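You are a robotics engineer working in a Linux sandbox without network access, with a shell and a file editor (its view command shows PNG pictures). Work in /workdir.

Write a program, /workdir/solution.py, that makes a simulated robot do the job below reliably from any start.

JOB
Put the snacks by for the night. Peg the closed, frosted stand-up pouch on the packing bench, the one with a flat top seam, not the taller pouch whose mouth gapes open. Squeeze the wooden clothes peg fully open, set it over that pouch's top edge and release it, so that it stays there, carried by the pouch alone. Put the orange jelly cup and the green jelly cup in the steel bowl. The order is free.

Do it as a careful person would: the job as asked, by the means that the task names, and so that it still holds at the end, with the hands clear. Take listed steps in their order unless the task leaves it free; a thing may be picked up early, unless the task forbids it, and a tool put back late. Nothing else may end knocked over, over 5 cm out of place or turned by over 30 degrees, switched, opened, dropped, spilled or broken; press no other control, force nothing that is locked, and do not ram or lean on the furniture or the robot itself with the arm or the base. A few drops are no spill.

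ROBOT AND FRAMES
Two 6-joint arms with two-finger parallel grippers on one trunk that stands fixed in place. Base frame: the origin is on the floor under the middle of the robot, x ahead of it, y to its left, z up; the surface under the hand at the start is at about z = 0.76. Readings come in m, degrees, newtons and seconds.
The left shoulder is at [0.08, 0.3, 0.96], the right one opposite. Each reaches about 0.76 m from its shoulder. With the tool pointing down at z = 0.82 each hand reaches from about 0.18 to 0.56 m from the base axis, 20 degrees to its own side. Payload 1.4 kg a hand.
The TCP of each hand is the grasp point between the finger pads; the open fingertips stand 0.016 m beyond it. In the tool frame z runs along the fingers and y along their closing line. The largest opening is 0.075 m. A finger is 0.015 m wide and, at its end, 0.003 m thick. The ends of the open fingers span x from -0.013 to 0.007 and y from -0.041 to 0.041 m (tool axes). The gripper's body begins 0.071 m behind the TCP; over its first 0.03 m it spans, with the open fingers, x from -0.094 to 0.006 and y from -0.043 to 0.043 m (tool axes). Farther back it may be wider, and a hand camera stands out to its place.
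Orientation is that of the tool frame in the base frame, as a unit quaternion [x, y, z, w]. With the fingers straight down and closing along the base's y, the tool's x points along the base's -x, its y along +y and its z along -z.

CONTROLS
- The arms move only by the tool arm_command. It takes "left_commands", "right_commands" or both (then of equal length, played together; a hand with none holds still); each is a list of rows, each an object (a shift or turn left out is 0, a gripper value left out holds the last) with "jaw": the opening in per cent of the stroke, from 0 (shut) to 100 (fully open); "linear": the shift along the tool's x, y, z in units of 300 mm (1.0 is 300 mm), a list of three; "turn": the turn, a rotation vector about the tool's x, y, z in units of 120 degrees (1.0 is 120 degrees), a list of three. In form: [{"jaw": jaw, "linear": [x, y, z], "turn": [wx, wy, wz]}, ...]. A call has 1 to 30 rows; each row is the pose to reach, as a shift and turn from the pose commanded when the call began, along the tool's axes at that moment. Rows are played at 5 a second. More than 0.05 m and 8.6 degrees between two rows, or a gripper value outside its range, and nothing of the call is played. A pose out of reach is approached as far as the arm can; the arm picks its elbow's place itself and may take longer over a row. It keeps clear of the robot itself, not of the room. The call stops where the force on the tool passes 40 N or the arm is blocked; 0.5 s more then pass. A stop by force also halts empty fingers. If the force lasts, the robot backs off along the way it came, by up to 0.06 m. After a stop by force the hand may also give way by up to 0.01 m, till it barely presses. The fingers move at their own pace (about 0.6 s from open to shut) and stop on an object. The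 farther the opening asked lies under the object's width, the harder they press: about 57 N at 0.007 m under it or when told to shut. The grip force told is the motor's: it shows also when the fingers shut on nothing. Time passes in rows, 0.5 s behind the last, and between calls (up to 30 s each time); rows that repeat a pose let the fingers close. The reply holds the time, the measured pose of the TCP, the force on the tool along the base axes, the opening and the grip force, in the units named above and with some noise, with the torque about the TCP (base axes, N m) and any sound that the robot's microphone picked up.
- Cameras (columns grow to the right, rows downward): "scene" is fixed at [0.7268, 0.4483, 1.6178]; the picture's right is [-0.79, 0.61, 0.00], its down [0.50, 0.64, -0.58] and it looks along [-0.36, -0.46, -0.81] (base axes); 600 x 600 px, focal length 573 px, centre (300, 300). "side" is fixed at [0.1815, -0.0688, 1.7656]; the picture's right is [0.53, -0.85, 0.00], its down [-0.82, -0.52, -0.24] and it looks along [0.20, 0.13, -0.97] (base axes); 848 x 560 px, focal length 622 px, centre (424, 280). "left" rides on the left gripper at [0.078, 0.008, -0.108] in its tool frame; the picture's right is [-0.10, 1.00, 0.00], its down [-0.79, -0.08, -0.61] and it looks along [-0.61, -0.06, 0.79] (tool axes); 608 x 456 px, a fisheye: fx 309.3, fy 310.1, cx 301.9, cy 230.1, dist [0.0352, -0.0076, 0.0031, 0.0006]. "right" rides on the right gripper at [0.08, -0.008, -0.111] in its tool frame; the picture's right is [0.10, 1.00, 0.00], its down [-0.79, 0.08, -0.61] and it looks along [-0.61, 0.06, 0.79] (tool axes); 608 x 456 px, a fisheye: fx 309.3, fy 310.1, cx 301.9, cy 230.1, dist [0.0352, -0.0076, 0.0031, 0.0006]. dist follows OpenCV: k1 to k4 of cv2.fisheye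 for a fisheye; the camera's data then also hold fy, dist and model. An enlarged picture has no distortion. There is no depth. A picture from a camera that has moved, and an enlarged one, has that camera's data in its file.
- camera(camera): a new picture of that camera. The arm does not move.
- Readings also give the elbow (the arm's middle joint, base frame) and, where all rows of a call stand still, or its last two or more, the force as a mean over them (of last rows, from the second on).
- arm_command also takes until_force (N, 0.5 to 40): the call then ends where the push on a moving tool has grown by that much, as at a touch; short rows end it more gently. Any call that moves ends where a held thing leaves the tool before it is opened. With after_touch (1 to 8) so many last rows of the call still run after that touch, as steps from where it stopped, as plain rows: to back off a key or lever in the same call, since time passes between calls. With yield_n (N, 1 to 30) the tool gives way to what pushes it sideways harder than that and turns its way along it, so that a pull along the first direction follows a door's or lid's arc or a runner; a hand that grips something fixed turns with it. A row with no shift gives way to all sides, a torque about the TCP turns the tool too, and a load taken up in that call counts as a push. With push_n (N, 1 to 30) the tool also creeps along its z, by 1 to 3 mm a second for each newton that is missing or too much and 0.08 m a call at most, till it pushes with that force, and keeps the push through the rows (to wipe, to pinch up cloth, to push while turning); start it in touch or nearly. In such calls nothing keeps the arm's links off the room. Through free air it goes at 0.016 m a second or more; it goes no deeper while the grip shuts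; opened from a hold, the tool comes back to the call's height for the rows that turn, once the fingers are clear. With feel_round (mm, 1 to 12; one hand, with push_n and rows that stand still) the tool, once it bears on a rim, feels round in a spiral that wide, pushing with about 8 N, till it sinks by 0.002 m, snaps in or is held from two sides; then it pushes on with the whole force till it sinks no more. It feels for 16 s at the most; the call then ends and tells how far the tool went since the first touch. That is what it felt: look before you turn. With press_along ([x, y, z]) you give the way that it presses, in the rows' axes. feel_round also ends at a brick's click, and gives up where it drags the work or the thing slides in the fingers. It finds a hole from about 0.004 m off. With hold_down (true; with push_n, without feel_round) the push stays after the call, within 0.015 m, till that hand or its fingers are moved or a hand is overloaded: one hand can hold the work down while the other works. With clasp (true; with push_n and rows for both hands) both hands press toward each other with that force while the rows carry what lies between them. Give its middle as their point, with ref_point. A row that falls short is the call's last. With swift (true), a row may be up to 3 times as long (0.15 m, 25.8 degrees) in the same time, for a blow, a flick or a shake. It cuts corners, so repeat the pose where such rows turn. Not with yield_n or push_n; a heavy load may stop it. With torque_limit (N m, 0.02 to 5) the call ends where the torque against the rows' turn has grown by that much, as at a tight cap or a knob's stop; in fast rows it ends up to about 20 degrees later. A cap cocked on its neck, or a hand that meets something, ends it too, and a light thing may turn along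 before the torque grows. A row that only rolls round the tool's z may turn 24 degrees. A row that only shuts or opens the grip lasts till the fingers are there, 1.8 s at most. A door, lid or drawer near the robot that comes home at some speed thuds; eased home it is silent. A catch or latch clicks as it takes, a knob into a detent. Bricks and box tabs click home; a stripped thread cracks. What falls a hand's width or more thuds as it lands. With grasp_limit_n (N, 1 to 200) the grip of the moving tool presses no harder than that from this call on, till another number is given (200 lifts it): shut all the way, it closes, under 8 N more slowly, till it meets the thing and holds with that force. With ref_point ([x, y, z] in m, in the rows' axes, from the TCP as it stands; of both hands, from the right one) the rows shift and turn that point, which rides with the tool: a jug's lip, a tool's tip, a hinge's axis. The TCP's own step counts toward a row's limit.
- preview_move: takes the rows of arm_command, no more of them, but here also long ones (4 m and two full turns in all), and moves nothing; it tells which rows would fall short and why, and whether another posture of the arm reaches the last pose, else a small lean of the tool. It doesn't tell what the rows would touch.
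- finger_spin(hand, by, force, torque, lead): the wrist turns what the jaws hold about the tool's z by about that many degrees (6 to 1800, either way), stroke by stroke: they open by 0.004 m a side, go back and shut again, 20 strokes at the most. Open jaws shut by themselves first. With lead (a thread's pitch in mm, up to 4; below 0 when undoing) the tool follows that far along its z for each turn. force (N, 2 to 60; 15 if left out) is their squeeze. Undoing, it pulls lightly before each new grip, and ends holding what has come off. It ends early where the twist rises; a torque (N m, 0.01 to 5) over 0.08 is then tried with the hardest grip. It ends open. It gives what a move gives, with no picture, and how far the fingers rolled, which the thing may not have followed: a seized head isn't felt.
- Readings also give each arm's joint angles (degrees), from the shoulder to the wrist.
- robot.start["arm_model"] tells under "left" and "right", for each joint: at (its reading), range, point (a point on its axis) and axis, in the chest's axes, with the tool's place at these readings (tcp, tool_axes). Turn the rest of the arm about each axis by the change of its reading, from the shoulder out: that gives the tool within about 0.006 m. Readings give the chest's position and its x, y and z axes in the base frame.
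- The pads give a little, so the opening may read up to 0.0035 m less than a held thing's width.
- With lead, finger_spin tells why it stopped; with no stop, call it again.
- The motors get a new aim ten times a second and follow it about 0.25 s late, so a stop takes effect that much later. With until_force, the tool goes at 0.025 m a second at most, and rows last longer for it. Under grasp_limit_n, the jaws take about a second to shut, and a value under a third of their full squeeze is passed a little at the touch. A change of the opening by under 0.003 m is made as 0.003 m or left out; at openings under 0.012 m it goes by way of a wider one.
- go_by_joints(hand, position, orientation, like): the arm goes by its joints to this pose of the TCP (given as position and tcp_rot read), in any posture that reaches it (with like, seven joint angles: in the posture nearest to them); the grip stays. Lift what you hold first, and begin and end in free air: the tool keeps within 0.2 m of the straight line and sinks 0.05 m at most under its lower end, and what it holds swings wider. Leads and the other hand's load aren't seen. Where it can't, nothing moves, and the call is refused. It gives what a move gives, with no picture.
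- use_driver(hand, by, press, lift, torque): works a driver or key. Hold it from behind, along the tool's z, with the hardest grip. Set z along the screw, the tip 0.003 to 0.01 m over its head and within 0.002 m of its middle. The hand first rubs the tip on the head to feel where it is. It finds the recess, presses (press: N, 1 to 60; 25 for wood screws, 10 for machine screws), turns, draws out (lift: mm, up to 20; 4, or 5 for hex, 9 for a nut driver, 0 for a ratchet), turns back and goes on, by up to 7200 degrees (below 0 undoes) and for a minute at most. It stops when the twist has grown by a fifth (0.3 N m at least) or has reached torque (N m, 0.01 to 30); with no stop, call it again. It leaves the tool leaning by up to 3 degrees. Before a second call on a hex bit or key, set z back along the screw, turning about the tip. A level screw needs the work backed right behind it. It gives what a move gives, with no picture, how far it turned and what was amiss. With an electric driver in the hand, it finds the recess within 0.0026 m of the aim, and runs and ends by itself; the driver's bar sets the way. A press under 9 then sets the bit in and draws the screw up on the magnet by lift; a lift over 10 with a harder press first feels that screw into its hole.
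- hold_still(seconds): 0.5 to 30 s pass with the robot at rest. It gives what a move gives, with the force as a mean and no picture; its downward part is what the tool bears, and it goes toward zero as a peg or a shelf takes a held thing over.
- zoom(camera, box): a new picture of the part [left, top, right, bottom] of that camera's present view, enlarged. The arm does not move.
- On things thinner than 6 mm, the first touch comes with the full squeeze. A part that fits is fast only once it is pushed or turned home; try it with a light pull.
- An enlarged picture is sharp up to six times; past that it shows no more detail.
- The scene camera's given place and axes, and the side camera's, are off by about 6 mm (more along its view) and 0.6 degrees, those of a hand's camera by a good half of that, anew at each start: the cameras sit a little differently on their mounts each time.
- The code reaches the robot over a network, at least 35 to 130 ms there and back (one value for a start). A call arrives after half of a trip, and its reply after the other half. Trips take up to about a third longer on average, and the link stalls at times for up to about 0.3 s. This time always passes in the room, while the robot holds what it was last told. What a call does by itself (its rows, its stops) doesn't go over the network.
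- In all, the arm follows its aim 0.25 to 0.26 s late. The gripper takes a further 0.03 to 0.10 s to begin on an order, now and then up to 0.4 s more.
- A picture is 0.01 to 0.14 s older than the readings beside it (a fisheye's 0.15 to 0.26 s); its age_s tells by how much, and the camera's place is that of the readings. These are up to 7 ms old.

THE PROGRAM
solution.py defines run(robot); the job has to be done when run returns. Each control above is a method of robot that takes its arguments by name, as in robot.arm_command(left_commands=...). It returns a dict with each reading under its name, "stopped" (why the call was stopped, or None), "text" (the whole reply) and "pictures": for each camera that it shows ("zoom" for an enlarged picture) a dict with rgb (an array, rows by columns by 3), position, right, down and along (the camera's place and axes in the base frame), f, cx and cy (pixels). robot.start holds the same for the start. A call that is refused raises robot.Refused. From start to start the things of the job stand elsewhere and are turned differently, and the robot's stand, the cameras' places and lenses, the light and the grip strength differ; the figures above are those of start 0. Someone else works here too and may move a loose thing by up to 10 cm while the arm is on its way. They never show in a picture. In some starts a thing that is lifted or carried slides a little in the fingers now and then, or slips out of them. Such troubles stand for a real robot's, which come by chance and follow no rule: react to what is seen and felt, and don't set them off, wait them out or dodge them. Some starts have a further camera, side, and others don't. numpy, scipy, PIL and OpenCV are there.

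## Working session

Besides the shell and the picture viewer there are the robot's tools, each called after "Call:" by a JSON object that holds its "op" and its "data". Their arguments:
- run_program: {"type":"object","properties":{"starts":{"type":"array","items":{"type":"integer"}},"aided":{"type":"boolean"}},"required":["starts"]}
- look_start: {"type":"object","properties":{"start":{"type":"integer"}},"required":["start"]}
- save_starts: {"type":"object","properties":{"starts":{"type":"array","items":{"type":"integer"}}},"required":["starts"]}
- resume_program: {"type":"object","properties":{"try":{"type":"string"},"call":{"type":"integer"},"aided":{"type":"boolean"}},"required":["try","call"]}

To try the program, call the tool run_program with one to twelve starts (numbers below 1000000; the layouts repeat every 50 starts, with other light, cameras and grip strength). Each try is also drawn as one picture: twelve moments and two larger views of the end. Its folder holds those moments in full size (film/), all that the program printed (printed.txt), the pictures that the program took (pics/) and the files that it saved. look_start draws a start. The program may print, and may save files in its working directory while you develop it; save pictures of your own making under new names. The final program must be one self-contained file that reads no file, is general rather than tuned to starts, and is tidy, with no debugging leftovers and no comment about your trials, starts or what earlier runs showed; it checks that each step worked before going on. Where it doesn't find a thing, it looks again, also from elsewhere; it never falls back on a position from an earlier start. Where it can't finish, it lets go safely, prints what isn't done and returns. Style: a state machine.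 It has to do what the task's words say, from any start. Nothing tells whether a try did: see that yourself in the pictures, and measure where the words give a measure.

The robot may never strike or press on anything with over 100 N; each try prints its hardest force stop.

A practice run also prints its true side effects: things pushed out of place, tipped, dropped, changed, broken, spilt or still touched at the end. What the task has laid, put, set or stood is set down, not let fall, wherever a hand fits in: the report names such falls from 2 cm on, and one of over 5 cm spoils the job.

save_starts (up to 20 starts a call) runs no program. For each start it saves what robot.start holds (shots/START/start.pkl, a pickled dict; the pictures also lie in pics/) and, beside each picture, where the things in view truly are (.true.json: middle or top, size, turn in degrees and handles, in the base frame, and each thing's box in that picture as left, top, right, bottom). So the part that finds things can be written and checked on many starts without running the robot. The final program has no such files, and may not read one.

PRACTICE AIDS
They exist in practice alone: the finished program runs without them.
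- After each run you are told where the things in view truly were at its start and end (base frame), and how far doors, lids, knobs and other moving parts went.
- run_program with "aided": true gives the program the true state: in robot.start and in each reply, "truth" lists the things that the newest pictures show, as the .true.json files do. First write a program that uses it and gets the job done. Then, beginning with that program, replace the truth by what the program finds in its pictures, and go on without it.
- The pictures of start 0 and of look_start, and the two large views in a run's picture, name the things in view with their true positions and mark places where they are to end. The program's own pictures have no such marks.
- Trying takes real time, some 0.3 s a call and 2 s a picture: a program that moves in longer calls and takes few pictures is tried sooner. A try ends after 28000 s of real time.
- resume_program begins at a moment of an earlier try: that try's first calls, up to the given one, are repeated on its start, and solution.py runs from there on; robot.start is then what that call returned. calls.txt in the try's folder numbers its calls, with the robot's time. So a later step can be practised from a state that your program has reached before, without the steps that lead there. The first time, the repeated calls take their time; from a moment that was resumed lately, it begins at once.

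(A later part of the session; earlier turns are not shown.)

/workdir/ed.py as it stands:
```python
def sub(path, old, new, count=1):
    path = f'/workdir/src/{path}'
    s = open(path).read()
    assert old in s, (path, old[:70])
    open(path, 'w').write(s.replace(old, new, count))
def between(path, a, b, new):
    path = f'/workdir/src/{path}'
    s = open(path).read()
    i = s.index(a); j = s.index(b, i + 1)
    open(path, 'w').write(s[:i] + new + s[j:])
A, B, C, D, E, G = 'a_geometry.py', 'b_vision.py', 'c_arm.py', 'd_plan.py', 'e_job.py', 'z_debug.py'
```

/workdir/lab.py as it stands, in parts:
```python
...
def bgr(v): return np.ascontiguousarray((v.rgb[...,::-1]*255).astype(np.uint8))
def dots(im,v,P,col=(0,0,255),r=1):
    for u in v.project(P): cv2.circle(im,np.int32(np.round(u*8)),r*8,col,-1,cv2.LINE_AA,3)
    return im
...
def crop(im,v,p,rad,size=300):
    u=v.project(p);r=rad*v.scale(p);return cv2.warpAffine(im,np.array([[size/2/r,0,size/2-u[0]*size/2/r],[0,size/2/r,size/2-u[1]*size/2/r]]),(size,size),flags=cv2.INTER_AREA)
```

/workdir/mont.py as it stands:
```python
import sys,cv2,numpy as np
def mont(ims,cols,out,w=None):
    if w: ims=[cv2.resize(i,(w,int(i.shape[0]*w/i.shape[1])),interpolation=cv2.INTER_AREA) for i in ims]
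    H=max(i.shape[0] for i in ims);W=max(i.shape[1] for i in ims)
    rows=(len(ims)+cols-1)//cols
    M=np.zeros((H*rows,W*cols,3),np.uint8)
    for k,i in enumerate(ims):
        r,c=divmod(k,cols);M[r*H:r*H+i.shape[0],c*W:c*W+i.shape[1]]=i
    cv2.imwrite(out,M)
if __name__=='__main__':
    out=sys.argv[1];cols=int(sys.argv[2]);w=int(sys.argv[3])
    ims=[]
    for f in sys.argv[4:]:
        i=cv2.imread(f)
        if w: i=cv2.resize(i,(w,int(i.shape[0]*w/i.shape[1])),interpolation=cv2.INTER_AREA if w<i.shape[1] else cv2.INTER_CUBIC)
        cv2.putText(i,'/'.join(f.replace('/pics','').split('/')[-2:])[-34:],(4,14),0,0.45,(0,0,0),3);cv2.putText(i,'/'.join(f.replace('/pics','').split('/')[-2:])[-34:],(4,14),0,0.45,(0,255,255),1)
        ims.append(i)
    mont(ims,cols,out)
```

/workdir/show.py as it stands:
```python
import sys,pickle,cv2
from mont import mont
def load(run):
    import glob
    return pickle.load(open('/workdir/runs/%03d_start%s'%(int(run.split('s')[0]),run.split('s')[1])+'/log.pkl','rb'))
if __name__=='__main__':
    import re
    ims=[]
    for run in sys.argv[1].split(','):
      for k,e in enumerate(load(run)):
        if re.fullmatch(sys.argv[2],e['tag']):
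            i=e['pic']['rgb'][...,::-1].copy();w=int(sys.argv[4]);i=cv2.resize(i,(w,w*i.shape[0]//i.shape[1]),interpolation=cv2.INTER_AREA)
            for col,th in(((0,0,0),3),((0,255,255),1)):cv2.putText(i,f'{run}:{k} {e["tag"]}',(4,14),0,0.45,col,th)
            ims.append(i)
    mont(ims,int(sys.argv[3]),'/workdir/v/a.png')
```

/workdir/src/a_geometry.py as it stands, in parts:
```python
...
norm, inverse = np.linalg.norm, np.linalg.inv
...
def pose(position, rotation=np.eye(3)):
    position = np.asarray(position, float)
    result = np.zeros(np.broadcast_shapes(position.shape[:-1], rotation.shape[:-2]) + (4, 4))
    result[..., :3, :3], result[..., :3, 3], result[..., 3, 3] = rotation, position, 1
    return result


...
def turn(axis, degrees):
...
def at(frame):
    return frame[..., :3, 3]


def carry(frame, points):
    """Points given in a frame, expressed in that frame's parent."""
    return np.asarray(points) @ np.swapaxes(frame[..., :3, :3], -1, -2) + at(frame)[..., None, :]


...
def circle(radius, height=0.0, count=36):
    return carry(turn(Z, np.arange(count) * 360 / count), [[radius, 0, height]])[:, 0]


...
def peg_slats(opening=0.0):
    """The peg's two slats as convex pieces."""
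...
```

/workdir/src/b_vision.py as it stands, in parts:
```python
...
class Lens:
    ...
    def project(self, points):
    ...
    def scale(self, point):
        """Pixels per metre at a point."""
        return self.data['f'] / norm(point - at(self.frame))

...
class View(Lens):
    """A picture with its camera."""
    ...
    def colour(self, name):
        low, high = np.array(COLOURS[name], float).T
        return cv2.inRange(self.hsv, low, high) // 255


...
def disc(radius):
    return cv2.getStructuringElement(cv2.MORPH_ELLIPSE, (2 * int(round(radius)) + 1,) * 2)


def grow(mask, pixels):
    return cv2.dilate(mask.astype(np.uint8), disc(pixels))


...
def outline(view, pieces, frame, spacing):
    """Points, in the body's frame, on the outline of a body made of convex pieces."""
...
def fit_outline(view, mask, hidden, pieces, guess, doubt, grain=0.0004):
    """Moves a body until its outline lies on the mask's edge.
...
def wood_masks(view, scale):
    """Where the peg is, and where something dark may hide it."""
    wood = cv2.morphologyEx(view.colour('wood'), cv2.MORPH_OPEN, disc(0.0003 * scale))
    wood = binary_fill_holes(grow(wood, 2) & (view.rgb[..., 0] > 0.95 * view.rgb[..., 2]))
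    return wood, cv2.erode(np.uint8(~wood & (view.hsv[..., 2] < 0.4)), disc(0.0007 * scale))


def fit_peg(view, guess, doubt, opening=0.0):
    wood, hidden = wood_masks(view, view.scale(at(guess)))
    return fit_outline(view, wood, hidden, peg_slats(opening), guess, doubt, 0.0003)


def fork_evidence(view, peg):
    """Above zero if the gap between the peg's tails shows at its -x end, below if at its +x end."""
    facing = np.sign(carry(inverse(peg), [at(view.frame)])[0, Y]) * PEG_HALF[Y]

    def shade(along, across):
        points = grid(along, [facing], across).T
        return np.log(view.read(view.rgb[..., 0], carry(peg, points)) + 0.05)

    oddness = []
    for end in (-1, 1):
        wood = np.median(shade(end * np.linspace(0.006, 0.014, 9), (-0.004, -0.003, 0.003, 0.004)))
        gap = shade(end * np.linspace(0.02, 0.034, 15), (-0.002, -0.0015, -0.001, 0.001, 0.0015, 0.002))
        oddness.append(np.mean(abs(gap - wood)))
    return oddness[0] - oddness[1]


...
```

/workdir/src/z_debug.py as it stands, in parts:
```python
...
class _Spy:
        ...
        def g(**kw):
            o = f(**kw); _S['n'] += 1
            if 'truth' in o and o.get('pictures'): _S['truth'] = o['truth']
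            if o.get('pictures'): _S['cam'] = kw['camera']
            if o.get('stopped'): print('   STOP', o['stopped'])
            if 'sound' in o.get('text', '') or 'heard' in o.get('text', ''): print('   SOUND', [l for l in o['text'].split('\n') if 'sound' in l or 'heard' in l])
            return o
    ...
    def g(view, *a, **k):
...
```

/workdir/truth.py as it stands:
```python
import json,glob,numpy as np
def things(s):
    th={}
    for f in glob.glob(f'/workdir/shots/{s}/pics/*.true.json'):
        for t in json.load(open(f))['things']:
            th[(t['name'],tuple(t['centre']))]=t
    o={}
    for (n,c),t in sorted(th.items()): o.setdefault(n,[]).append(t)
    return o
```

```bash
cd /workdir/runs/052_start0 && grep -v " side " log.txt | grep -A200 "CHOOSE \['peg'\]" | grep -v "left_peg\|line \| left peg\| left pouch" | cut -c1-190 | head -120
```

```text
[148] t=130.0 CHOOSE ['peg'] left
[152] t=130.0 INSPECT ['peg'] left
  [152] choose_taker left 30
  [152] vantage left -2.16
  [152] vantage right -2.26
  [159] #110 right peg q=0.75 at [331.   33.4 764.8] err [-9.  -2.6 -1.2] yaw 0.9 ttilt 0 intool [-18.    7.8 142.6] up [-0.6  1.9 57.3]
  fork 0.283
  fork -0.283
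  fork -0.005
  fork 0.005
[160] t=139.0 TAKE ['peg'] right
  [161] grip right (0.028,) -> 0.0278 F=0.0
  [163] #111 right peg q=0.79 at [344.1  28.3 771.4] err [ 4.1 -7.7  5.4] yaw 0.3 ttilt 0 intool [ 26.1 -12.4  63.5] up [ -7.6 -12.   55.5]
  [163] #112 right peg q=0.86 at [344.4  28.9 767.2] err [ 4.4 -7.1  1.2] yaw 1.5 ttilt 0 intool [ 25.5 -12.1  67.7] up [-2. -5. 57.]
  [165] #113 right peg q=1.00 at [345.4  29.  768.5] err [ 5.4 -7.   2.5] yaw 1.1 ttilt 0 intool [17.7 -1.7 29.6] up [-3.9  0.8 57.2]
  [165] #114 right peg q=1.00 at [345.4  29.  768.5] err [ 5.4 -7.   2.5] yaw 1.1 ttilt 0 intool [17.7 -1.7 29.6] up [-3.9  0.8 57.2]
  [167] #115 right peg q=0.99 at [346.   30.1 766.9] err [ 6.  -5.9  0.9] yaw 1.1 ttilt 0 intool [18.5 -0.3 15.3] up [-2.6  1.8 57.2]
  [167] #116 right peg q=1.00 at [346.   30.  766.9] err [ 6.  -6.   0.9] yaw 1.1 ttilt 0 intool [18.5 -0.3 15.3] up [-2.6  1.8 57.2]
  [169] #117 right peg q=0.98 at [345.9  30.4 766.8] err [ 5.9 -5.6  0.8] yaw 1.1 ttilt 0 intool [18.  -0.2 14.6] up [-2.4  2.  57.2]
  [169] #118 right peg q=1.00 at [345.9  30.3 767. ] err [ 5.9 -5.7  1. ] yaw 1.1 ttilt 0 intool [18.1 -0.2 14.4] up [-2.6  1.8 57.2]
  [171] grip right (0, 200) -> 0.0092 F=57.1
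[172] t=156.2 HAND_OVER ['peg'] right
  [176] grip left (0.026,) -> 0.026 F=0.0
  [190] grip left (0,) -> 0.0095 F=57.0
   SOUND ['heard: thud']
  [191] grip right (0.03,) -> 0.03 F=0.1
  [192] grip left (0, 28) -> 0.0085 F=31.1
[195] t=199.2 CHOOSE ['peg'] left
[198] t=199.2 HOVER ['peg'] left
  [201] see_mouth [-23.1  -9.3  42. ] tip -0.2 lean 0.7 skew -1.3 w=0.0085 | pivot est [-23.5  -9.2  41.9] true [-23.7  -9.8  42. ] jaw 12.0 ptilt 0
  [205] see_mouth [-18.    6.7  25.8] tip 1.0 lean 8.1 skew -0.5 w=0.0085 | pivot est [-23.1   6.   25.4] true [-15.2   6.5  24. ] jaw 12.0 ptilt 0
  [208] see_mouth [-14.7   5.4  13.2] tip 0.6 lean 1.3 skew -0.1 w=0.0085 | pivot est [-15.5   5.   13.2] true [-7.2  6.8 10. ] jaw 12.0 ptilt 0
[208] t=210.5 FEEL_EDGE ['peg'] left
  [209] see_mouth [-14.8   5.3  13.6] tip 0.6 lean 1.2 skew -0.1 w=0.0085 | pivot est [-15.5   4.9  13.6] true [-7.2  6.8 10. ] jaw 12.0 ptilt 0
  [210] creep rise -4.0 across 0.7 F=[2.8, -1.1, 0.7]
  [211] see_mouth [-13.9   7.4  11.6] tip 0.8 lean 1.2 skew -0.3 w=0.0085 | pivot est [-14.7   6.8  11.6] true [-6.3  7.8  7. ] jaw 12.0 ptilt 0
  [212] creep rise -3.8 across -1.4 F=[3.8, -2.2, 3.1]
  [213] see_mouth [-13.7   5.4   8.2] tip 0.1 lean 1.1 skew -0.0 w=0.0085 | pivot est [-14.3   5.3   8.2] true [-6.2  6.8  4. ] jaw 12.0 ptilt 0
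  [214] creep rise -2.5 across 0.6 F=[5.1, -1.7, 3.7]
  [215] see_mouth [-13.7   6.2   4.7] tip 0.2 lean 1.2 skew -0.1 w=0.0085 | pivot est [-14.5   6.1   4.7] true [-6.2  6.8 -0. ] jaw 12.0 ptilt 0
  [216] creep rise -1.1 across -0.0 F=[5.4, -1.8, 2.2]
  [217] see_mouth [-13.5   6.2   4.4] tip 0.3 lean 1.5 skew -0.2 w=0.0085 | pivot est [-14.4   6.    4.4] true [-6.2  6.8 -0. ] jaw 12.0 ptilt 0
  [218] creep rise -1.0 across -0.0 F=[4.7, -3.1, 3.2]
  [219] see_mouth [-13.3   6.2   4.7] tip 0.2 lean 1.6 skew -0.1 w=0.0085 | pivot est [-14.3   6.1   4.7] true [-6.2  6.8 -0. ] jaw 12.0 ptilt 0
  [220] creep rise -1.1 across -0.0 F=[2.8, -1.4, 1.3]
  [221] see_mouth [-13.    6.2   4.3] tip 0.2 lean 1.7 skew -0.1 w=0.0085 | pivot est [-14.1   6.1   4.3] true [-6.2  6.8 -0. ] jaw 12.0 ptilt 0
  [221] lower [ 5. -5.] -> 4.3 True
[221] t=222.0 STRADDLE ['peg'] left
  [222] see_mouth [-13.2   6.3   4.7] tip 0.2 lean 1.6 skew -0.1 w=0.0085 | pivot est [-14.2   6.1   4.7] true [-6.2  6.8 -0. ] jaw 12.0 ptilt 0
  [223] creep rise 4.0 across -0.0 F=[-5.2, 1.9, -2.5]
  [224] see_mouth [-14.7   6.8   5.2] tip 0.3 lean 1.3 skew -0.1 w=0.0085 | pivot est [-15.5   6.6   5.2] true [-7.3  7.8 -0. ] jaw 12.0 ptilt 0
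  [225] creep rise 4.0 across -0.0 F=[-4.9, 2.6, -2.9]
  [226] see_mouth [-14.4   6.6   8.2] tip 0.3 lean 1.1 skew -0.1 w=0.0085 | pivot est [-15.2   6.4   8.2] true [-7.3  7.8  3. ] jaw 12.0 ptilt 0
  [227] creep rise 0.0 across -5.6 F=[-2.8, 1.7, -1.6]
  [228] see_mouth [-12.5   2.5   8.6] tip -0.6 lean 1.3 skew 0.2 w=0.0085 | pivot est [-13.3   2.9   8.6] true [-5.1  3.8  4. ] jaw 12.0 ptilt 0
  [229] creep rise -1.7 across -1.5 F=[3.7, -2.7, -0.1]
  [230] see_mouth [-11.7  -0.1   6.9] tip -1.2 lean 1.4 skew 0.4 w=0.0085 | pivot est [-12.6   0.6   6.9] true [-5.1  1.8  3. ] jaw 12.0 ptilt 0
  [231] creep rise 0.0 across 1.1 F=[4.4, -2.5, 1.4]
  [232] see_mouth [-12.6   2.1   6.4] tip -0.9 lean 1.1 skew 0.3 w=0.0085 | pivot est [-13.3   2.6   6.4] true [-5.1  2.8  2. ] jaw 12.0 ptilt 0
  [233] creep rise 0.0 across -1.1 F=[2.9, -2.7, 1.0]
  [234] see_mouth [-12.6   1.9   6.6] tip -1.0 lean 1.4 skew 0.3 w=0.0085 | pivot est [-13.5   2.5   6.6] true [-5.1  2.8  2. ] jaw 12.0 ptilt 0
  [235] creep rise 0.0 across -0.9 F=[4.1, -2.1, 1.2]
  [236] see_mouth [-12.9  -0.7   6.9] tip -1.7 lean 1.1 skew 0.6 w=0.0085 | pivot est [-13.5   0.3   6.9] true [-6.   0.8  2. ] jaw 12.0 ptilt 0
  [237] creep rise 0.0 across 1.7 F=[-0.3, -0.5, -0.8]
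  [238] see_mouth [-14.6   1.5   6.7] tip -1.1 lean 0.8 skew 0.4 w=0.0085 | pivot est [-15.1   2.2   6.7] true [-7.1  2.8  1. ] jaw 12.0 ptilt 0
  [239] creep rise -1.0 across -0.5 F=[1.9, -0.7, 0.8]
  [240] see_mouth [-13.1   0.7   6.7] tip -1.3 lean 1.2 skew 0.5 w=0.0085 | pivot est [-13.9   1.5   6.7] true [-6.1  1.8  2. ] jaw 12.0 ptilt 0
  [241] creep rise -1.0 across 0.0 F=[3.9, -2.5, 2.2]
  [242] see_mouth [-12.6   0.4   6. ] tip -1.5 lean 1.3 skew 0.5 w=0.0085 | pivot est [-13.4   1.3   6. ] true [-5.1  1.8  1. ] jaw 12.0 ptilt 0
  [243] creep rise -1.0 across 0.6 F=[4.9, -2.3, 1.7]
  [244] see_mouth [-12.6   0.5   5. ] tip -1.2 lean 1.4 skew 0.3 w=0.0085 | pivot est [-13.5   1.2   5. ] true [-5.1  1.8 -0. ] jaw 12.0 ptilt 0
  [245] creep rise -1.0 across 0.0 F=[3.8, -2.4, 1.8]
  [246] see_mouth [-12.5   0.2   4.4] tip -1.2 lean 1.2 skew 0.4 w=0.0085 | pivot est [-13.3   0.9   4.4] true [-5.1  1.8 -1. ] jaw 12.0 ptilt 0
  [247] creep rise -1.0 across 0.0 F=[3.9, -1.5, 2.1]
  [248] see_mouth [-12.6   0.7   3. ] tip -1.2 lean 1.3 skew 0.4 w=0.0085 | pivot est [-13.4   1.5   3. ] true [-5.1  1.8 -2. ] jaw 12.0 ptilt 0
  [249] creep rise -1.0 across 0.0 F=[4.5, -2.4, 1.9]
  [250] see_mouth [-12.    0.7   1.4] tip -1.3 lean 1.3 skew 0.6 w=0.0085 | pivot est [-12.9   1.5   1.4] true [-5.1  1.8 -3. ] jaw 12.0 ptilt 0
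  [250] lower [0.  1.3] -> 1.4 False
[250] t=247.4 LET_GO ['peg'] left
  [251] grip left (0, 14) -> 0.0092 F=16.7
  [252] grip left (0, 6) -> 0.0095 F=7.9
  [253] grip left (0.02,) -> 0.0195 F=0.0
  [254] grip left (0.045,) -> 0.0445 F=0.0
[255] t=255.2 CHECK_PEG ['peg'] left
[259] t=264.9 CHOOSE [] left
Not done: the orange jelly cup in the bowl
```

```bash
cd /workdir/runs/052_start2 && sed -n 60,72p calls.txt | cut -c1-200; ls film; ls pics | sed -n 30,50p | tr '\n' ' '; python3 ../../mont.py /workdir/v/m.png 3 500 fit033_right_orange*.jpg fit037_right_orange*.jpg fit038_right_bowl*.jpg film/03*.png film/02*.png fit054_right_peg*.jpg
```

```text
60 71.2 s arm_command
61 71.3 s zoom
62 72.6 s arm_command
63 75.6 s arm_command
64 77.2 s arm_command
65 85.4 s arm_command
66 88.0 s arm_command
67 88.0 s camera
68 91.3 s arm_command
69 93.1 s arm_command
70 94.5 s arm_command
71 95.9 s arm_command
72 97.3 s arm_command
00_0s.png
01_24s.png
02_51s.png
03_73s.png
04_106s.png
05_123s.png
06_148s.png
07_170s.png
08_196s.png
09_220s.png
10_259s.png
11_282s.png
016_zoom.png 017_zoom.json 017_zoom.png 018_right.json 018_right.png 019_zoom.json 019_zoom.png 023_zoom.json 023_zoom.png 025_zoom.json 025_zoom.png 027_zoom.json 027_zoom.png 033_right.json 033_right.png 046_side.json 046_side.png 047_zoom.json 047_zoom.png 048_zoom.json 048_zoom.png 
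```

View /workdir/v/m.png

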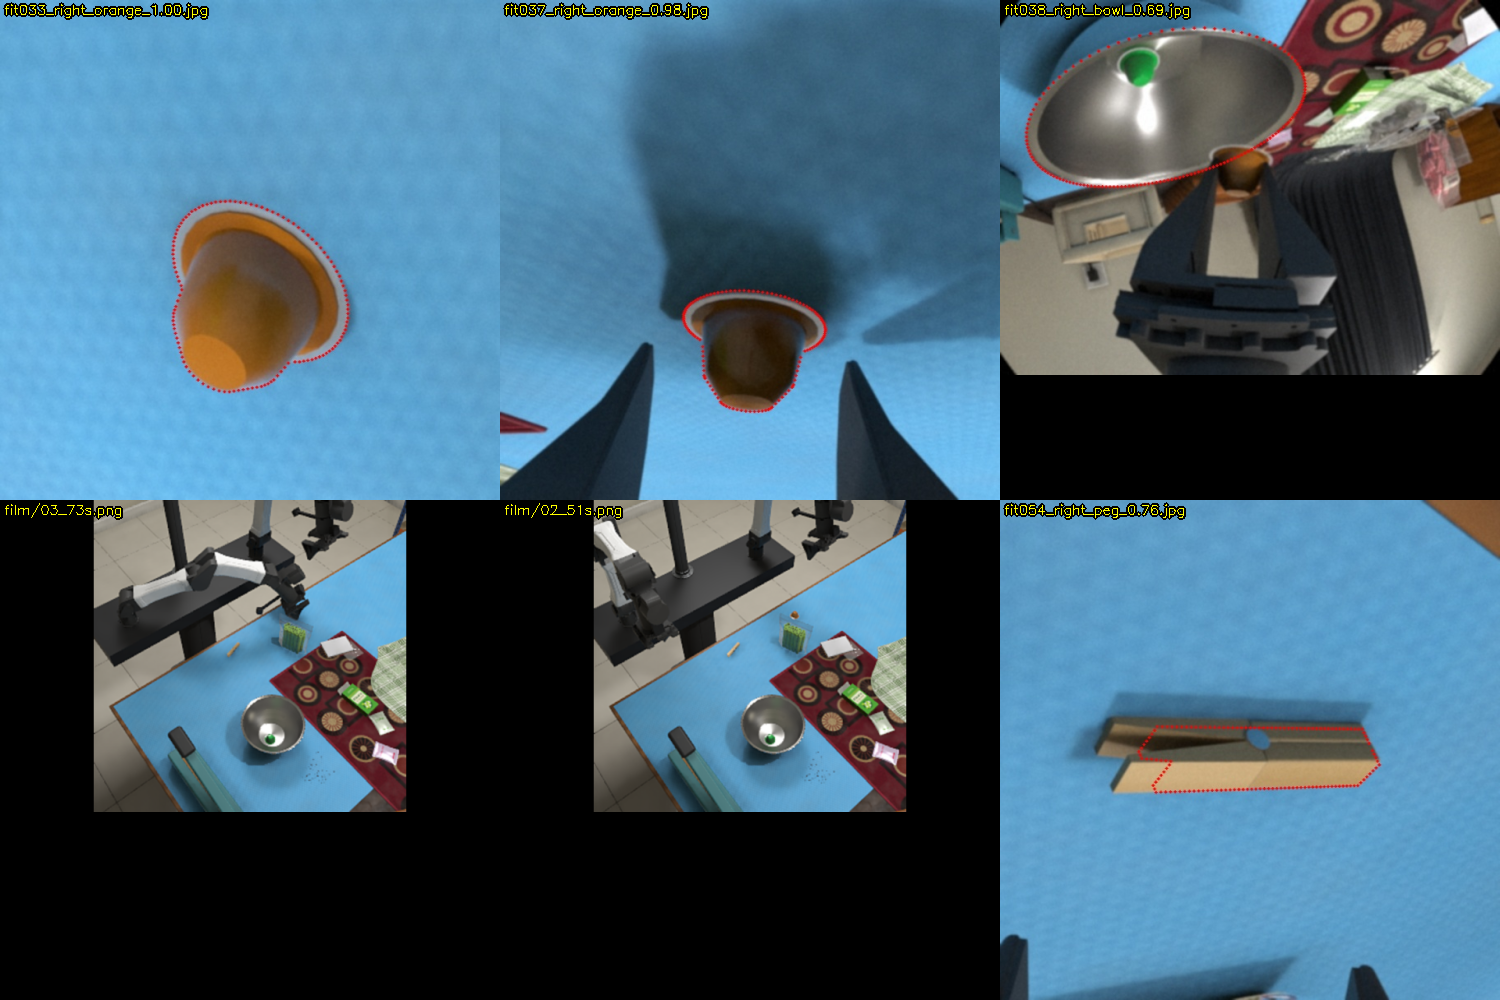

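```bash
cd /workdir && cat lab.py; cat > t20.py <<'E'
from lab import *
import pickle,sys
def load(p):
    d=pickle.load(open(p,'rb'));v=View(d['data'],d['gain']);v.frame=d['frame'];return d,v
if __name__=='__main__':
  ims=[]
  for p in sys.argv[1:]:
    d,v=load(p);g=d['a'][0]
    w,h=wood_masks(v,v.scale(at(g)))
    im=(v.rgb[...,::-1]*255).astype(np.uint8).copy()
    c=cv2.findContours(np.uint8(w),cv2.RETR_LIST,cv2.CHAIN_APPROX_NONE)[0];cv2.drawContours(im,c,-1,(0,255,0),1)
    for u in v.project(carry(g,outline(v,peg_slats(),g,.002))):cv2.circle(im,np.int32(u),1,(0,0,255),-1)
    ims.append(cv2.resize(im,(600,600)))
    for s in (-.12,-.06,0,.06,.12):
        o,q=fit_peg(v,pose(s*(at(g)-at(v.frame)))@g,*d['a'][1:]);print(s,round(q,2),at(o)*1000)
  cv2.imwrite('v/m.png',np.hstack(ims))
E
python3 t20.py runs/052_start2/fit054.pkl runs/052_start0/fit110.pkl
```

```text
import pickle,time,sys,json,glob,os
for f in sorted(glob.glob('/workdir/src/[a-y]_*.py')): exec(compile(open(f).read(),f,'exec'))
from truth import things
from show import load
from mont import mont
np.set_printoptions(precision=3,suppress=True,linewidth=200)
def start(s): return pickle.load(open(f'/workdir/shots/{s}/start.pkl','rb'))
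def bgr(v): return np.ascontiguousarray((v.rgb[...,::-1]*255).astype(np.uint8))
def dots(im,v,P,col=(0,0,255),r=1):
    for u in v.project(P): cv2.circle(im,np.int32(np.round(u*8)),r*8,col,-1,cv2.LINE_AA,3)
    return im
def label(im,t,y=14):
    for col,th in(((0,0,0),3),((0,255,255),1)):cv2.putText(im,t,(4,y),0,0.5,col,th)
    return im
def crop(im,v,p,rad,size=300):
    u=v.project(p);r=rad*v.scale(p);return cv2.warpAffine(im,np.array([[size/2/r,0,size/2-u[0]*size/2/r],[0,size/2/r,size/2-u[1]*size/2/r]]),(size,size),flags=cv2.INTER_AREA)
-0.12 0.8 [352.462 -22.36  768.556]
-0.06 0.77 [359.891  -0.734 759.374]
0 0.76 [361.254   3.346 757.703]
0.06 0.76 [372.681  33.484 744.493]
0.12 0.75 [373.983  35.514 743.144]
-0.12 0.73 [331.521  33.041 765.321]
-0.06 0.75 [331.09   33.382 764.86 ]
0 0.75 [331.037  33.428 764.799]
0.06 0.58 [319.378  46.054 752.906]
0.12 0.58 [315.256  48.987 748.823]
```

View /workdir/v/m.png

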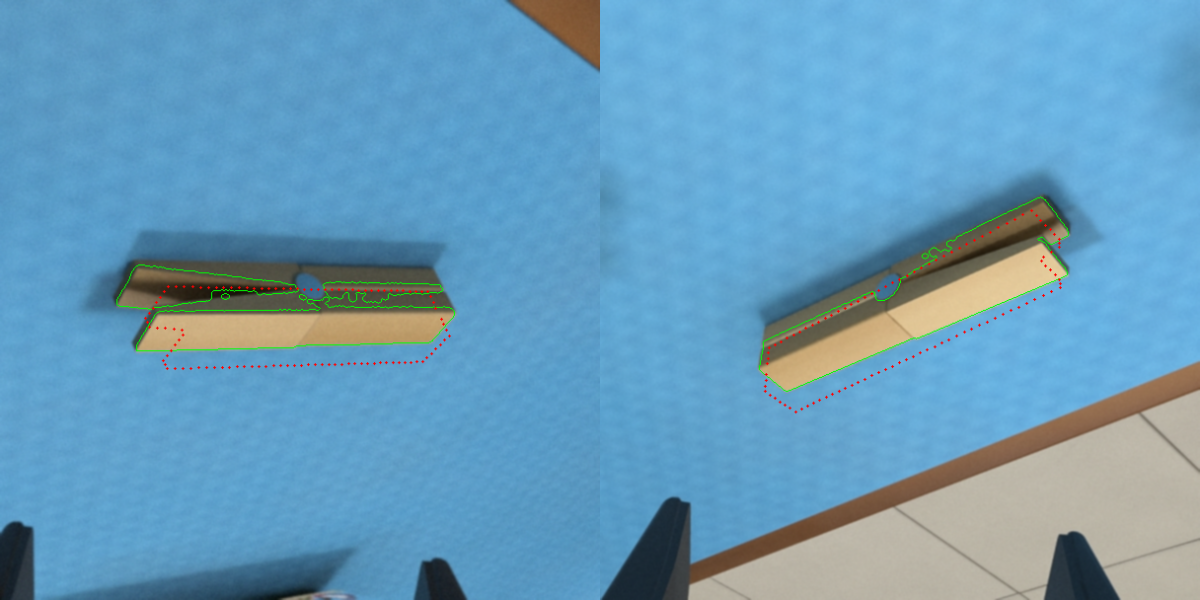

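```bash
cd /workdir && python3 - <<'E'
from ed import *
sub(B,'''def fork_evidence(view, peg):''','''def fit_lying_peg(view, guess, doubt):
    """Fits the peg on the bench, whose blue also sets off the shaded sides."""
    scale = view.scale(at(guess))
    wood, hidden = wood_masks(view, scale)
    whole = grow(wood, 0.006 * scale) & (view.rgb[..., 0] > 0.75 * view.rgb[..., 2])
    whole = binary_fill_holes(cv2.morphologyEx(whole, cv2.MORPH_CLOSE, disc(0.0012 * scale)))
    nearer = pose(0.07 * (at(view.frame) - at(guess))) @ guess
    return max((fit_outline(view, mask, hidden & ~mask, peg_slats(), start, doubt, 0.0003)
                for mask, start in ((whole, guess), (whole, nearer), (wood, guess))), key=second)


def fork_evidence(view, peg):''')
E
cat > t21.py <<'E'
from t20 import *
ims=[]
for p in sys.argv[1:]:
    d,v=load(p);g=d['a'][0];t=time.time()
    o,q=fit_lying_peg(v,g,d['a'][1]);print(p,round(d['out'][1],2),round(q,2),(at(o)-[0,0,.003]-d['truth'][0]['centre'])*1000,round(time.time()-t,2),[round(float(fork_evidence(v,o@turn(X,r))),2) for r in (0,90)])
    ims.append(cv2.resize(dots(bgr(v),v,carry(o,outline(v,peg_slats(),o,.002))),(400,400)))
cv2.imwrite('v/m.png',np.hstack(ims))
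E
python3 t21.py runs/052_start2/fit054.pkl runs/052_start0/fit11[037].pkl
```

```text
runs/052_start2/fit054.pkl 0.76 1.0 [1.995 8.351 7.256] 0.34 [0.33, -0.01]
runs/052_start0/fit110.pkl 0.75 1.0 [-6.606 -4.65   1.396] 0.29 [0.29, -0.01]
runs/052_start0/fit113.pkl 1.0 1.0 [ 5.418 -7.08   2.375] 0.33 [0.21, -0.14]
runs/052_start0/fit117.pkl 0.98 1.0 [ 5.679 -6.096  1.98 ] 0.29 [0.15, -0.14]
```

View /workdir/v/m.png

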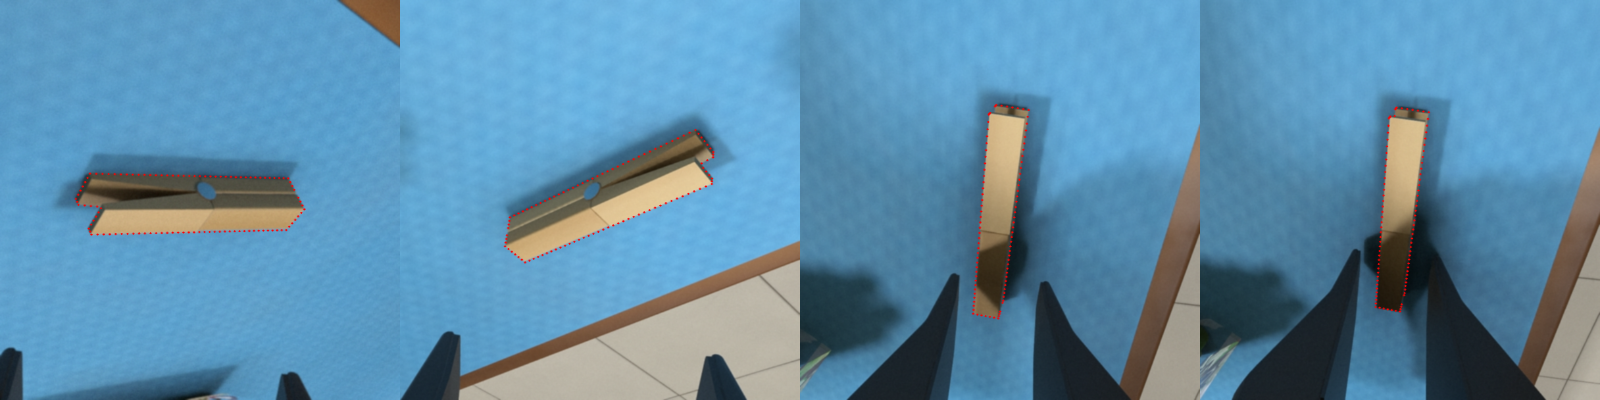

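```bash
cd /workdir/runs/052_start0 && grep -E "#1(19|2[0-9]|3[0-7]) " log.txt | cut -c1-190; python3 ../../mont.py /workdir/v/m.png 4 400 fit122*.jpg fit123*.jpg fit127*.jpg fit128*.jpg fit130*.jpg fit131*.jpg fit133*.jpg fit137*.jpg
```

```text
  [178] #119 left peg q=0.95 at [ 377.4 -113.4  904.4] err [ 3.4 -7.4 -3.6] yaw -3.1 ttilt 71 intool [ 12.3 -13.   89.9] up [-51.7  14.2 -20.3]
  [180] #120 left peg q=0.96 at [ 373.3 -110.6  908.8] err [-0.7 -4.6  0.8] yaw 2.2 ttilt 71 intool [12.   0.2 54.5] up [-52.4  12.2 -19.7]
  [186] #121 left peg q=0.95 at [ 374.2 -109.9  909.4] err [ 0.2 -3.9  1.4] yaw 3.1 ttilt 71 intool [ 8.2  1.1 39. ] up [-52.5  11.9 -19.6]
  [189] #122 left peg q=0.96 at [ 375.3 -108.9  908.6] err [ 1.3 -2.9  0.6] yaw 5.3 ttilt 71 intool [ 7.8 -0.2 26.5] up [-52.7  10.7 -19.7]
  [194] #123 left peg q=0.95 at [ 378.6 -109.2  905.2] err [ 4.6 -4.2 -1.8] yaw 9.6 ttilt 78 intool [ 6.1  0.1 30.1] up [-52.4  13.5 -18.8]
  [196] #124 side bowl q=0.92 at [631.2 -48.6 853.3] err [ 3.2 -2.6  3.3] yaw -6.4 ttilt 0
  [197] #125 side pouch q=1.00 at [482.5 107.4 864.7] err [ 3.5 -3.6  0.2] yaw 0.2 ttilt 0
  [198] #126 side orange q=0.90 at [466.2 326.4 759.5] err [ 2.2 -3.6 -0.5] yaw 63.2 ttilt 0
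  [200] #127 left peg q=0.58 at [456.9 103.7 998.2] err [ 1.9 -1.3 -2.8] yaw -94.4 ttilt 96 intool [ 8.  -0.2 26.6] up [-57.3  -0.2  -0. ]
  [201] #128 left pouch q=1.00 at [479.6 112.3 865.6] err [0.6 1.3 1.1] yaw -0.4 ttilt 0 intool [ 58.   11.4 151.3] up [-0.5  0.1 57.3]
  [201] #129 left peg q=0.55 at [456.3 103.7 998.5] err [ 1.3 -1.3 -2.5] yaw -131.7 ttilt 96 intool [ 8.4 -0.1 26.1] up [-57.3  -0.2  -0.2]
  [204] #130 left peg q=0.75 at [457.7 120.3 983.2] err [-6.3 -0.7  0.2] yaw -90.3 ttilt 96 intool [13.1  0.5 19.2] up [-56.9  -6.9   0.4]
  [205] #131 left pouch q=0.94 at [477.8 112.1 866.9] err [-1.2  1.1  2.4] yaw -0.9 ttilt 0 intool [ 54.8  -5.2 129.8] up [-1.2 -0.6 57.3]
  [205] #132 left peg q=0.73 at [456.7 120.4 983. ] err [-7.3 -0.6 -0. ] yaw -90.5 ttilt 96 intool [14.1  0.5 18.8] up [-56.6  -8.6   0.4]
  [207] #133 left peg q=0.78 at [465.  119.8 970.3] err [-7.  -1.2  1.3] yaw 142.1 ttilt 96 intool [13.9  0.4 18.4] up [-57.3  -0.2  -0.6]
  [208] #134 left pouch q=1.00 at [478.1 112.  866.5] err [-0.9  1.   2. ] yaw -1.0 ttilt 0 intool [ 41.5  -3.6 119.6] up [-1.1 -1.2 57.3]
  [208] #135 left peg q=0.76 at [464.8 119.8 971.2] err [-7.2 -1.2  2.2] yaw 48.3 ttilt 96 intool [13.7  0.3 17.5] up [-57.3   0.9  -0.2]
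  [209] #136 left pouch q=1.00 at [478.4 112.  866.1] err [-0.6  1.   1.6] yaw -1.0 ttilt 0 intool [ 41.4  -3.6 120.1] up [-1.  -1.2 57.3]
  [209] #137 left peg q=0.78 at [464.8 120.  971. ] err [-7.2 -1.   2. ] yaw 99.7 ttilt 96 intool [13.8  0.5 17.7] up [-57.3   0.3  -0.6]
```

View /workdir/v/m.png

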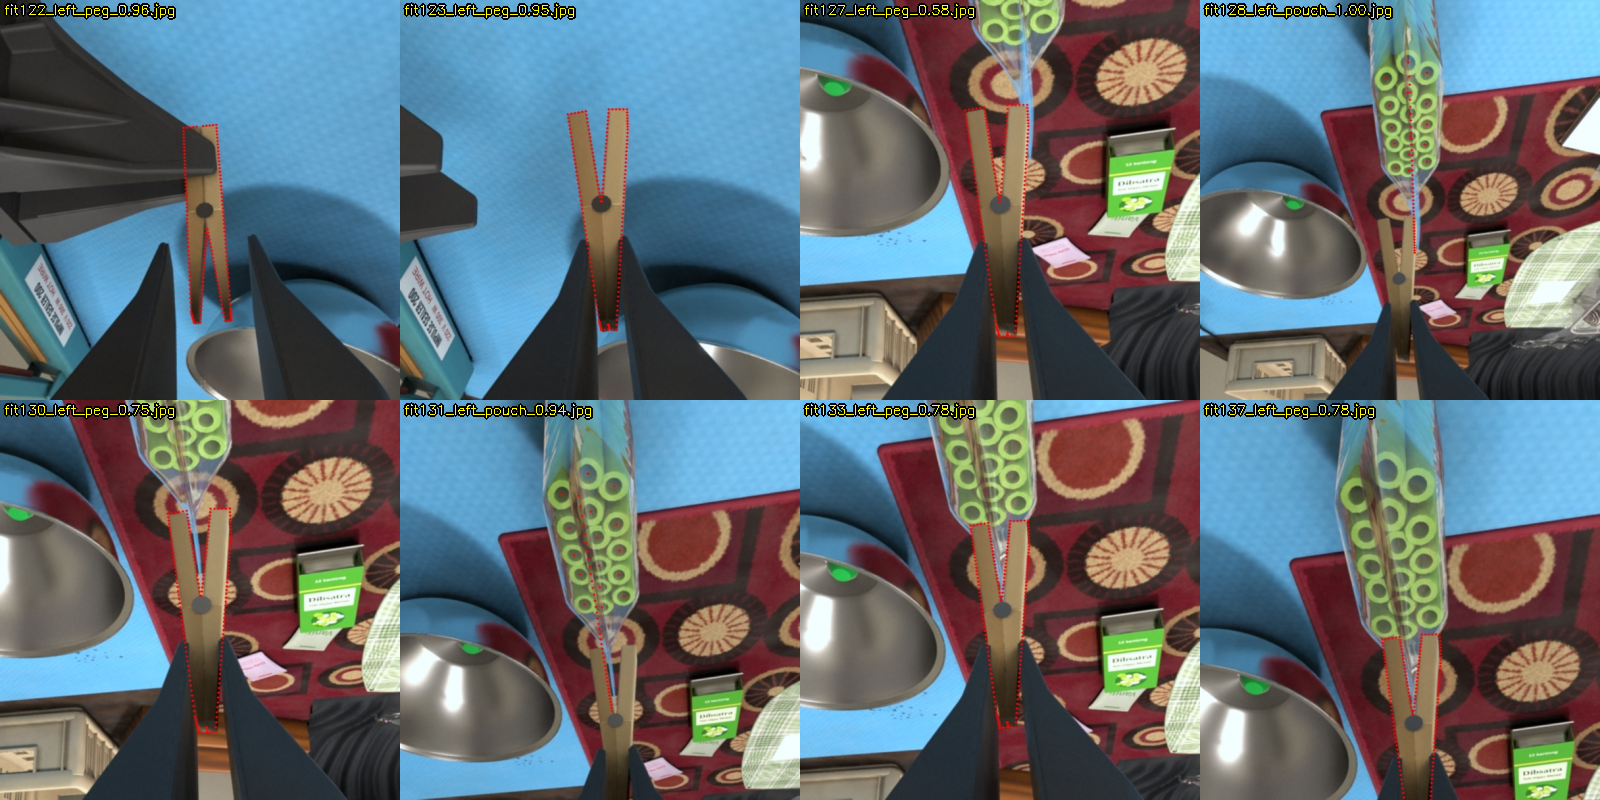

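```bash
cd /workdir && cat > t22.py <<'E'
from t20 import *
import lab
def sharpen(view, mask, width=2):
    mask=np.uint8(mask)
    inside, outside = cv2.erode(mask, disc(width)), 1 - grow(mask, width+1)
    errors = []
    for part in (inside, outside):
        weight = cv2.GaussianBlur(np.float32(part), (0, 0), 3)[..., None] + 1e-9
        errors.append(norm(view.rgb - cv2.GaussianBlur(view.rgb * part[..., None], (0, 0), 3) / weight, axis=-1))
    return inside | (1 - outside) & (errors[0] < errors[1])
old=lab.wood_masks
def new(view, scale):
    wood = cv2.morphologyEx(view.colour('wood'), cv2.MORPH_OPEN, disc(0.0003 * scale))
    wood = binary_fill_holes(sharpen(view, wood))
    return wood, cv2.erode(np.uint8(~wood & (view.hsv[..., 2] < 0.4)), disc(0.0007 * scale))
d0,_=load('runs/052_start0/fit123.pkl');g0=inverse(d0['tool'])@d0['out'][0]
ims=[]
for n in (123,127,130,133,137,151,161):
    d,v=load(f'runs/052_start0/fit{n}.pkl');o=f'{n} '
    if d['f']!='fit_peg':continue
    for m in (old,new):
        lab.wood_masks=m
        for doubt in ((0.004, 0.003, 0.0006, 0.5, 0.8, 5),(0.002, 0.0003, 0.0006, 0.5, 0.8, 1.5)):
            p,q=fit_peg(v,d['tool']@g0,doubt,12);g=inverse(d['tool'])@p
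            o+=f'| q{q:.2f} {np.round(at(g)*1000,1)} {np.degrees(np.arctan2(g[0,0],g[2,0])):.0f}'
    print(o)
    w,h=new(v,v.scale(at(p)));im=bgr(v);cv2.drawContours(im,cv2.findContours(np.uint8(w),cv2.RETR_LIST,cv2.CHAIN_APPROX_NONE)[0],-1,(0,255,0),1)
    ims.append(crop(im,v,at(p),.04,500))
cv2.imwrite('v/m.png',np.hstack(ims[:4]))
E
python3 t22.py
```

```text
123 | q0.95 [ 6.1  0.1 30.1] 32| q0.95 [ 6.1  0.1 30.1] 32| q0.94 [ 6.7  0.2 28.9] 31| q0.94 [ 6.   0.1 29.9] 32
127 | q0.58 [ 8.1 -0.2 26.4] 31| q0.57 [ 5.9 -0.3 29.5] 35| q0.82 [ 9.4  0.1 25. ] 28| q0.81 [ 6.  -0.1 29.7] 33
130 | q0.73 [11.8  0.4 21. ] 26| q0.64 [ 6.  -0.1 29.4] 34| q0.81 [ 9.3  0.3 24.8] 28| q0.82 [ 6.   0.1 29.7] 33
133 | q0.70 [ 8. -0. 27.] 30| q0.66 [ 6.1 -0.1 29.9] 33| q0.81 [ 8.1  0.2 26.6] 30| q0.82 [ 6.   0.  29.7] 33
137 | q0.72 [ 8.5  0.2 23.3] 32| q0.67 [ 5.8 -0.1 29.2] 34| q0.79 [ 7.3  0.2 26. ] 32| q0.78 [ 5.9 -0.  29.5] 33
151 | q0.69 [ 9.   0.  24.4] 31| q0.67 [ 6.3 -0.2 30. ] 34| q0.73 [ 9.8  0.2 24.8] 28| q0.72 [ 6.5 -0.1 30.4] 32
161 | q0.79 [11.3 -0.3 23.3] 27| q0.69 [ 6.7 -0.6 30.6] 33| q0.81 [10.6 -0.2 25. ] 27| q0.78 [ 6.9 -0.6 31. ] 32
```

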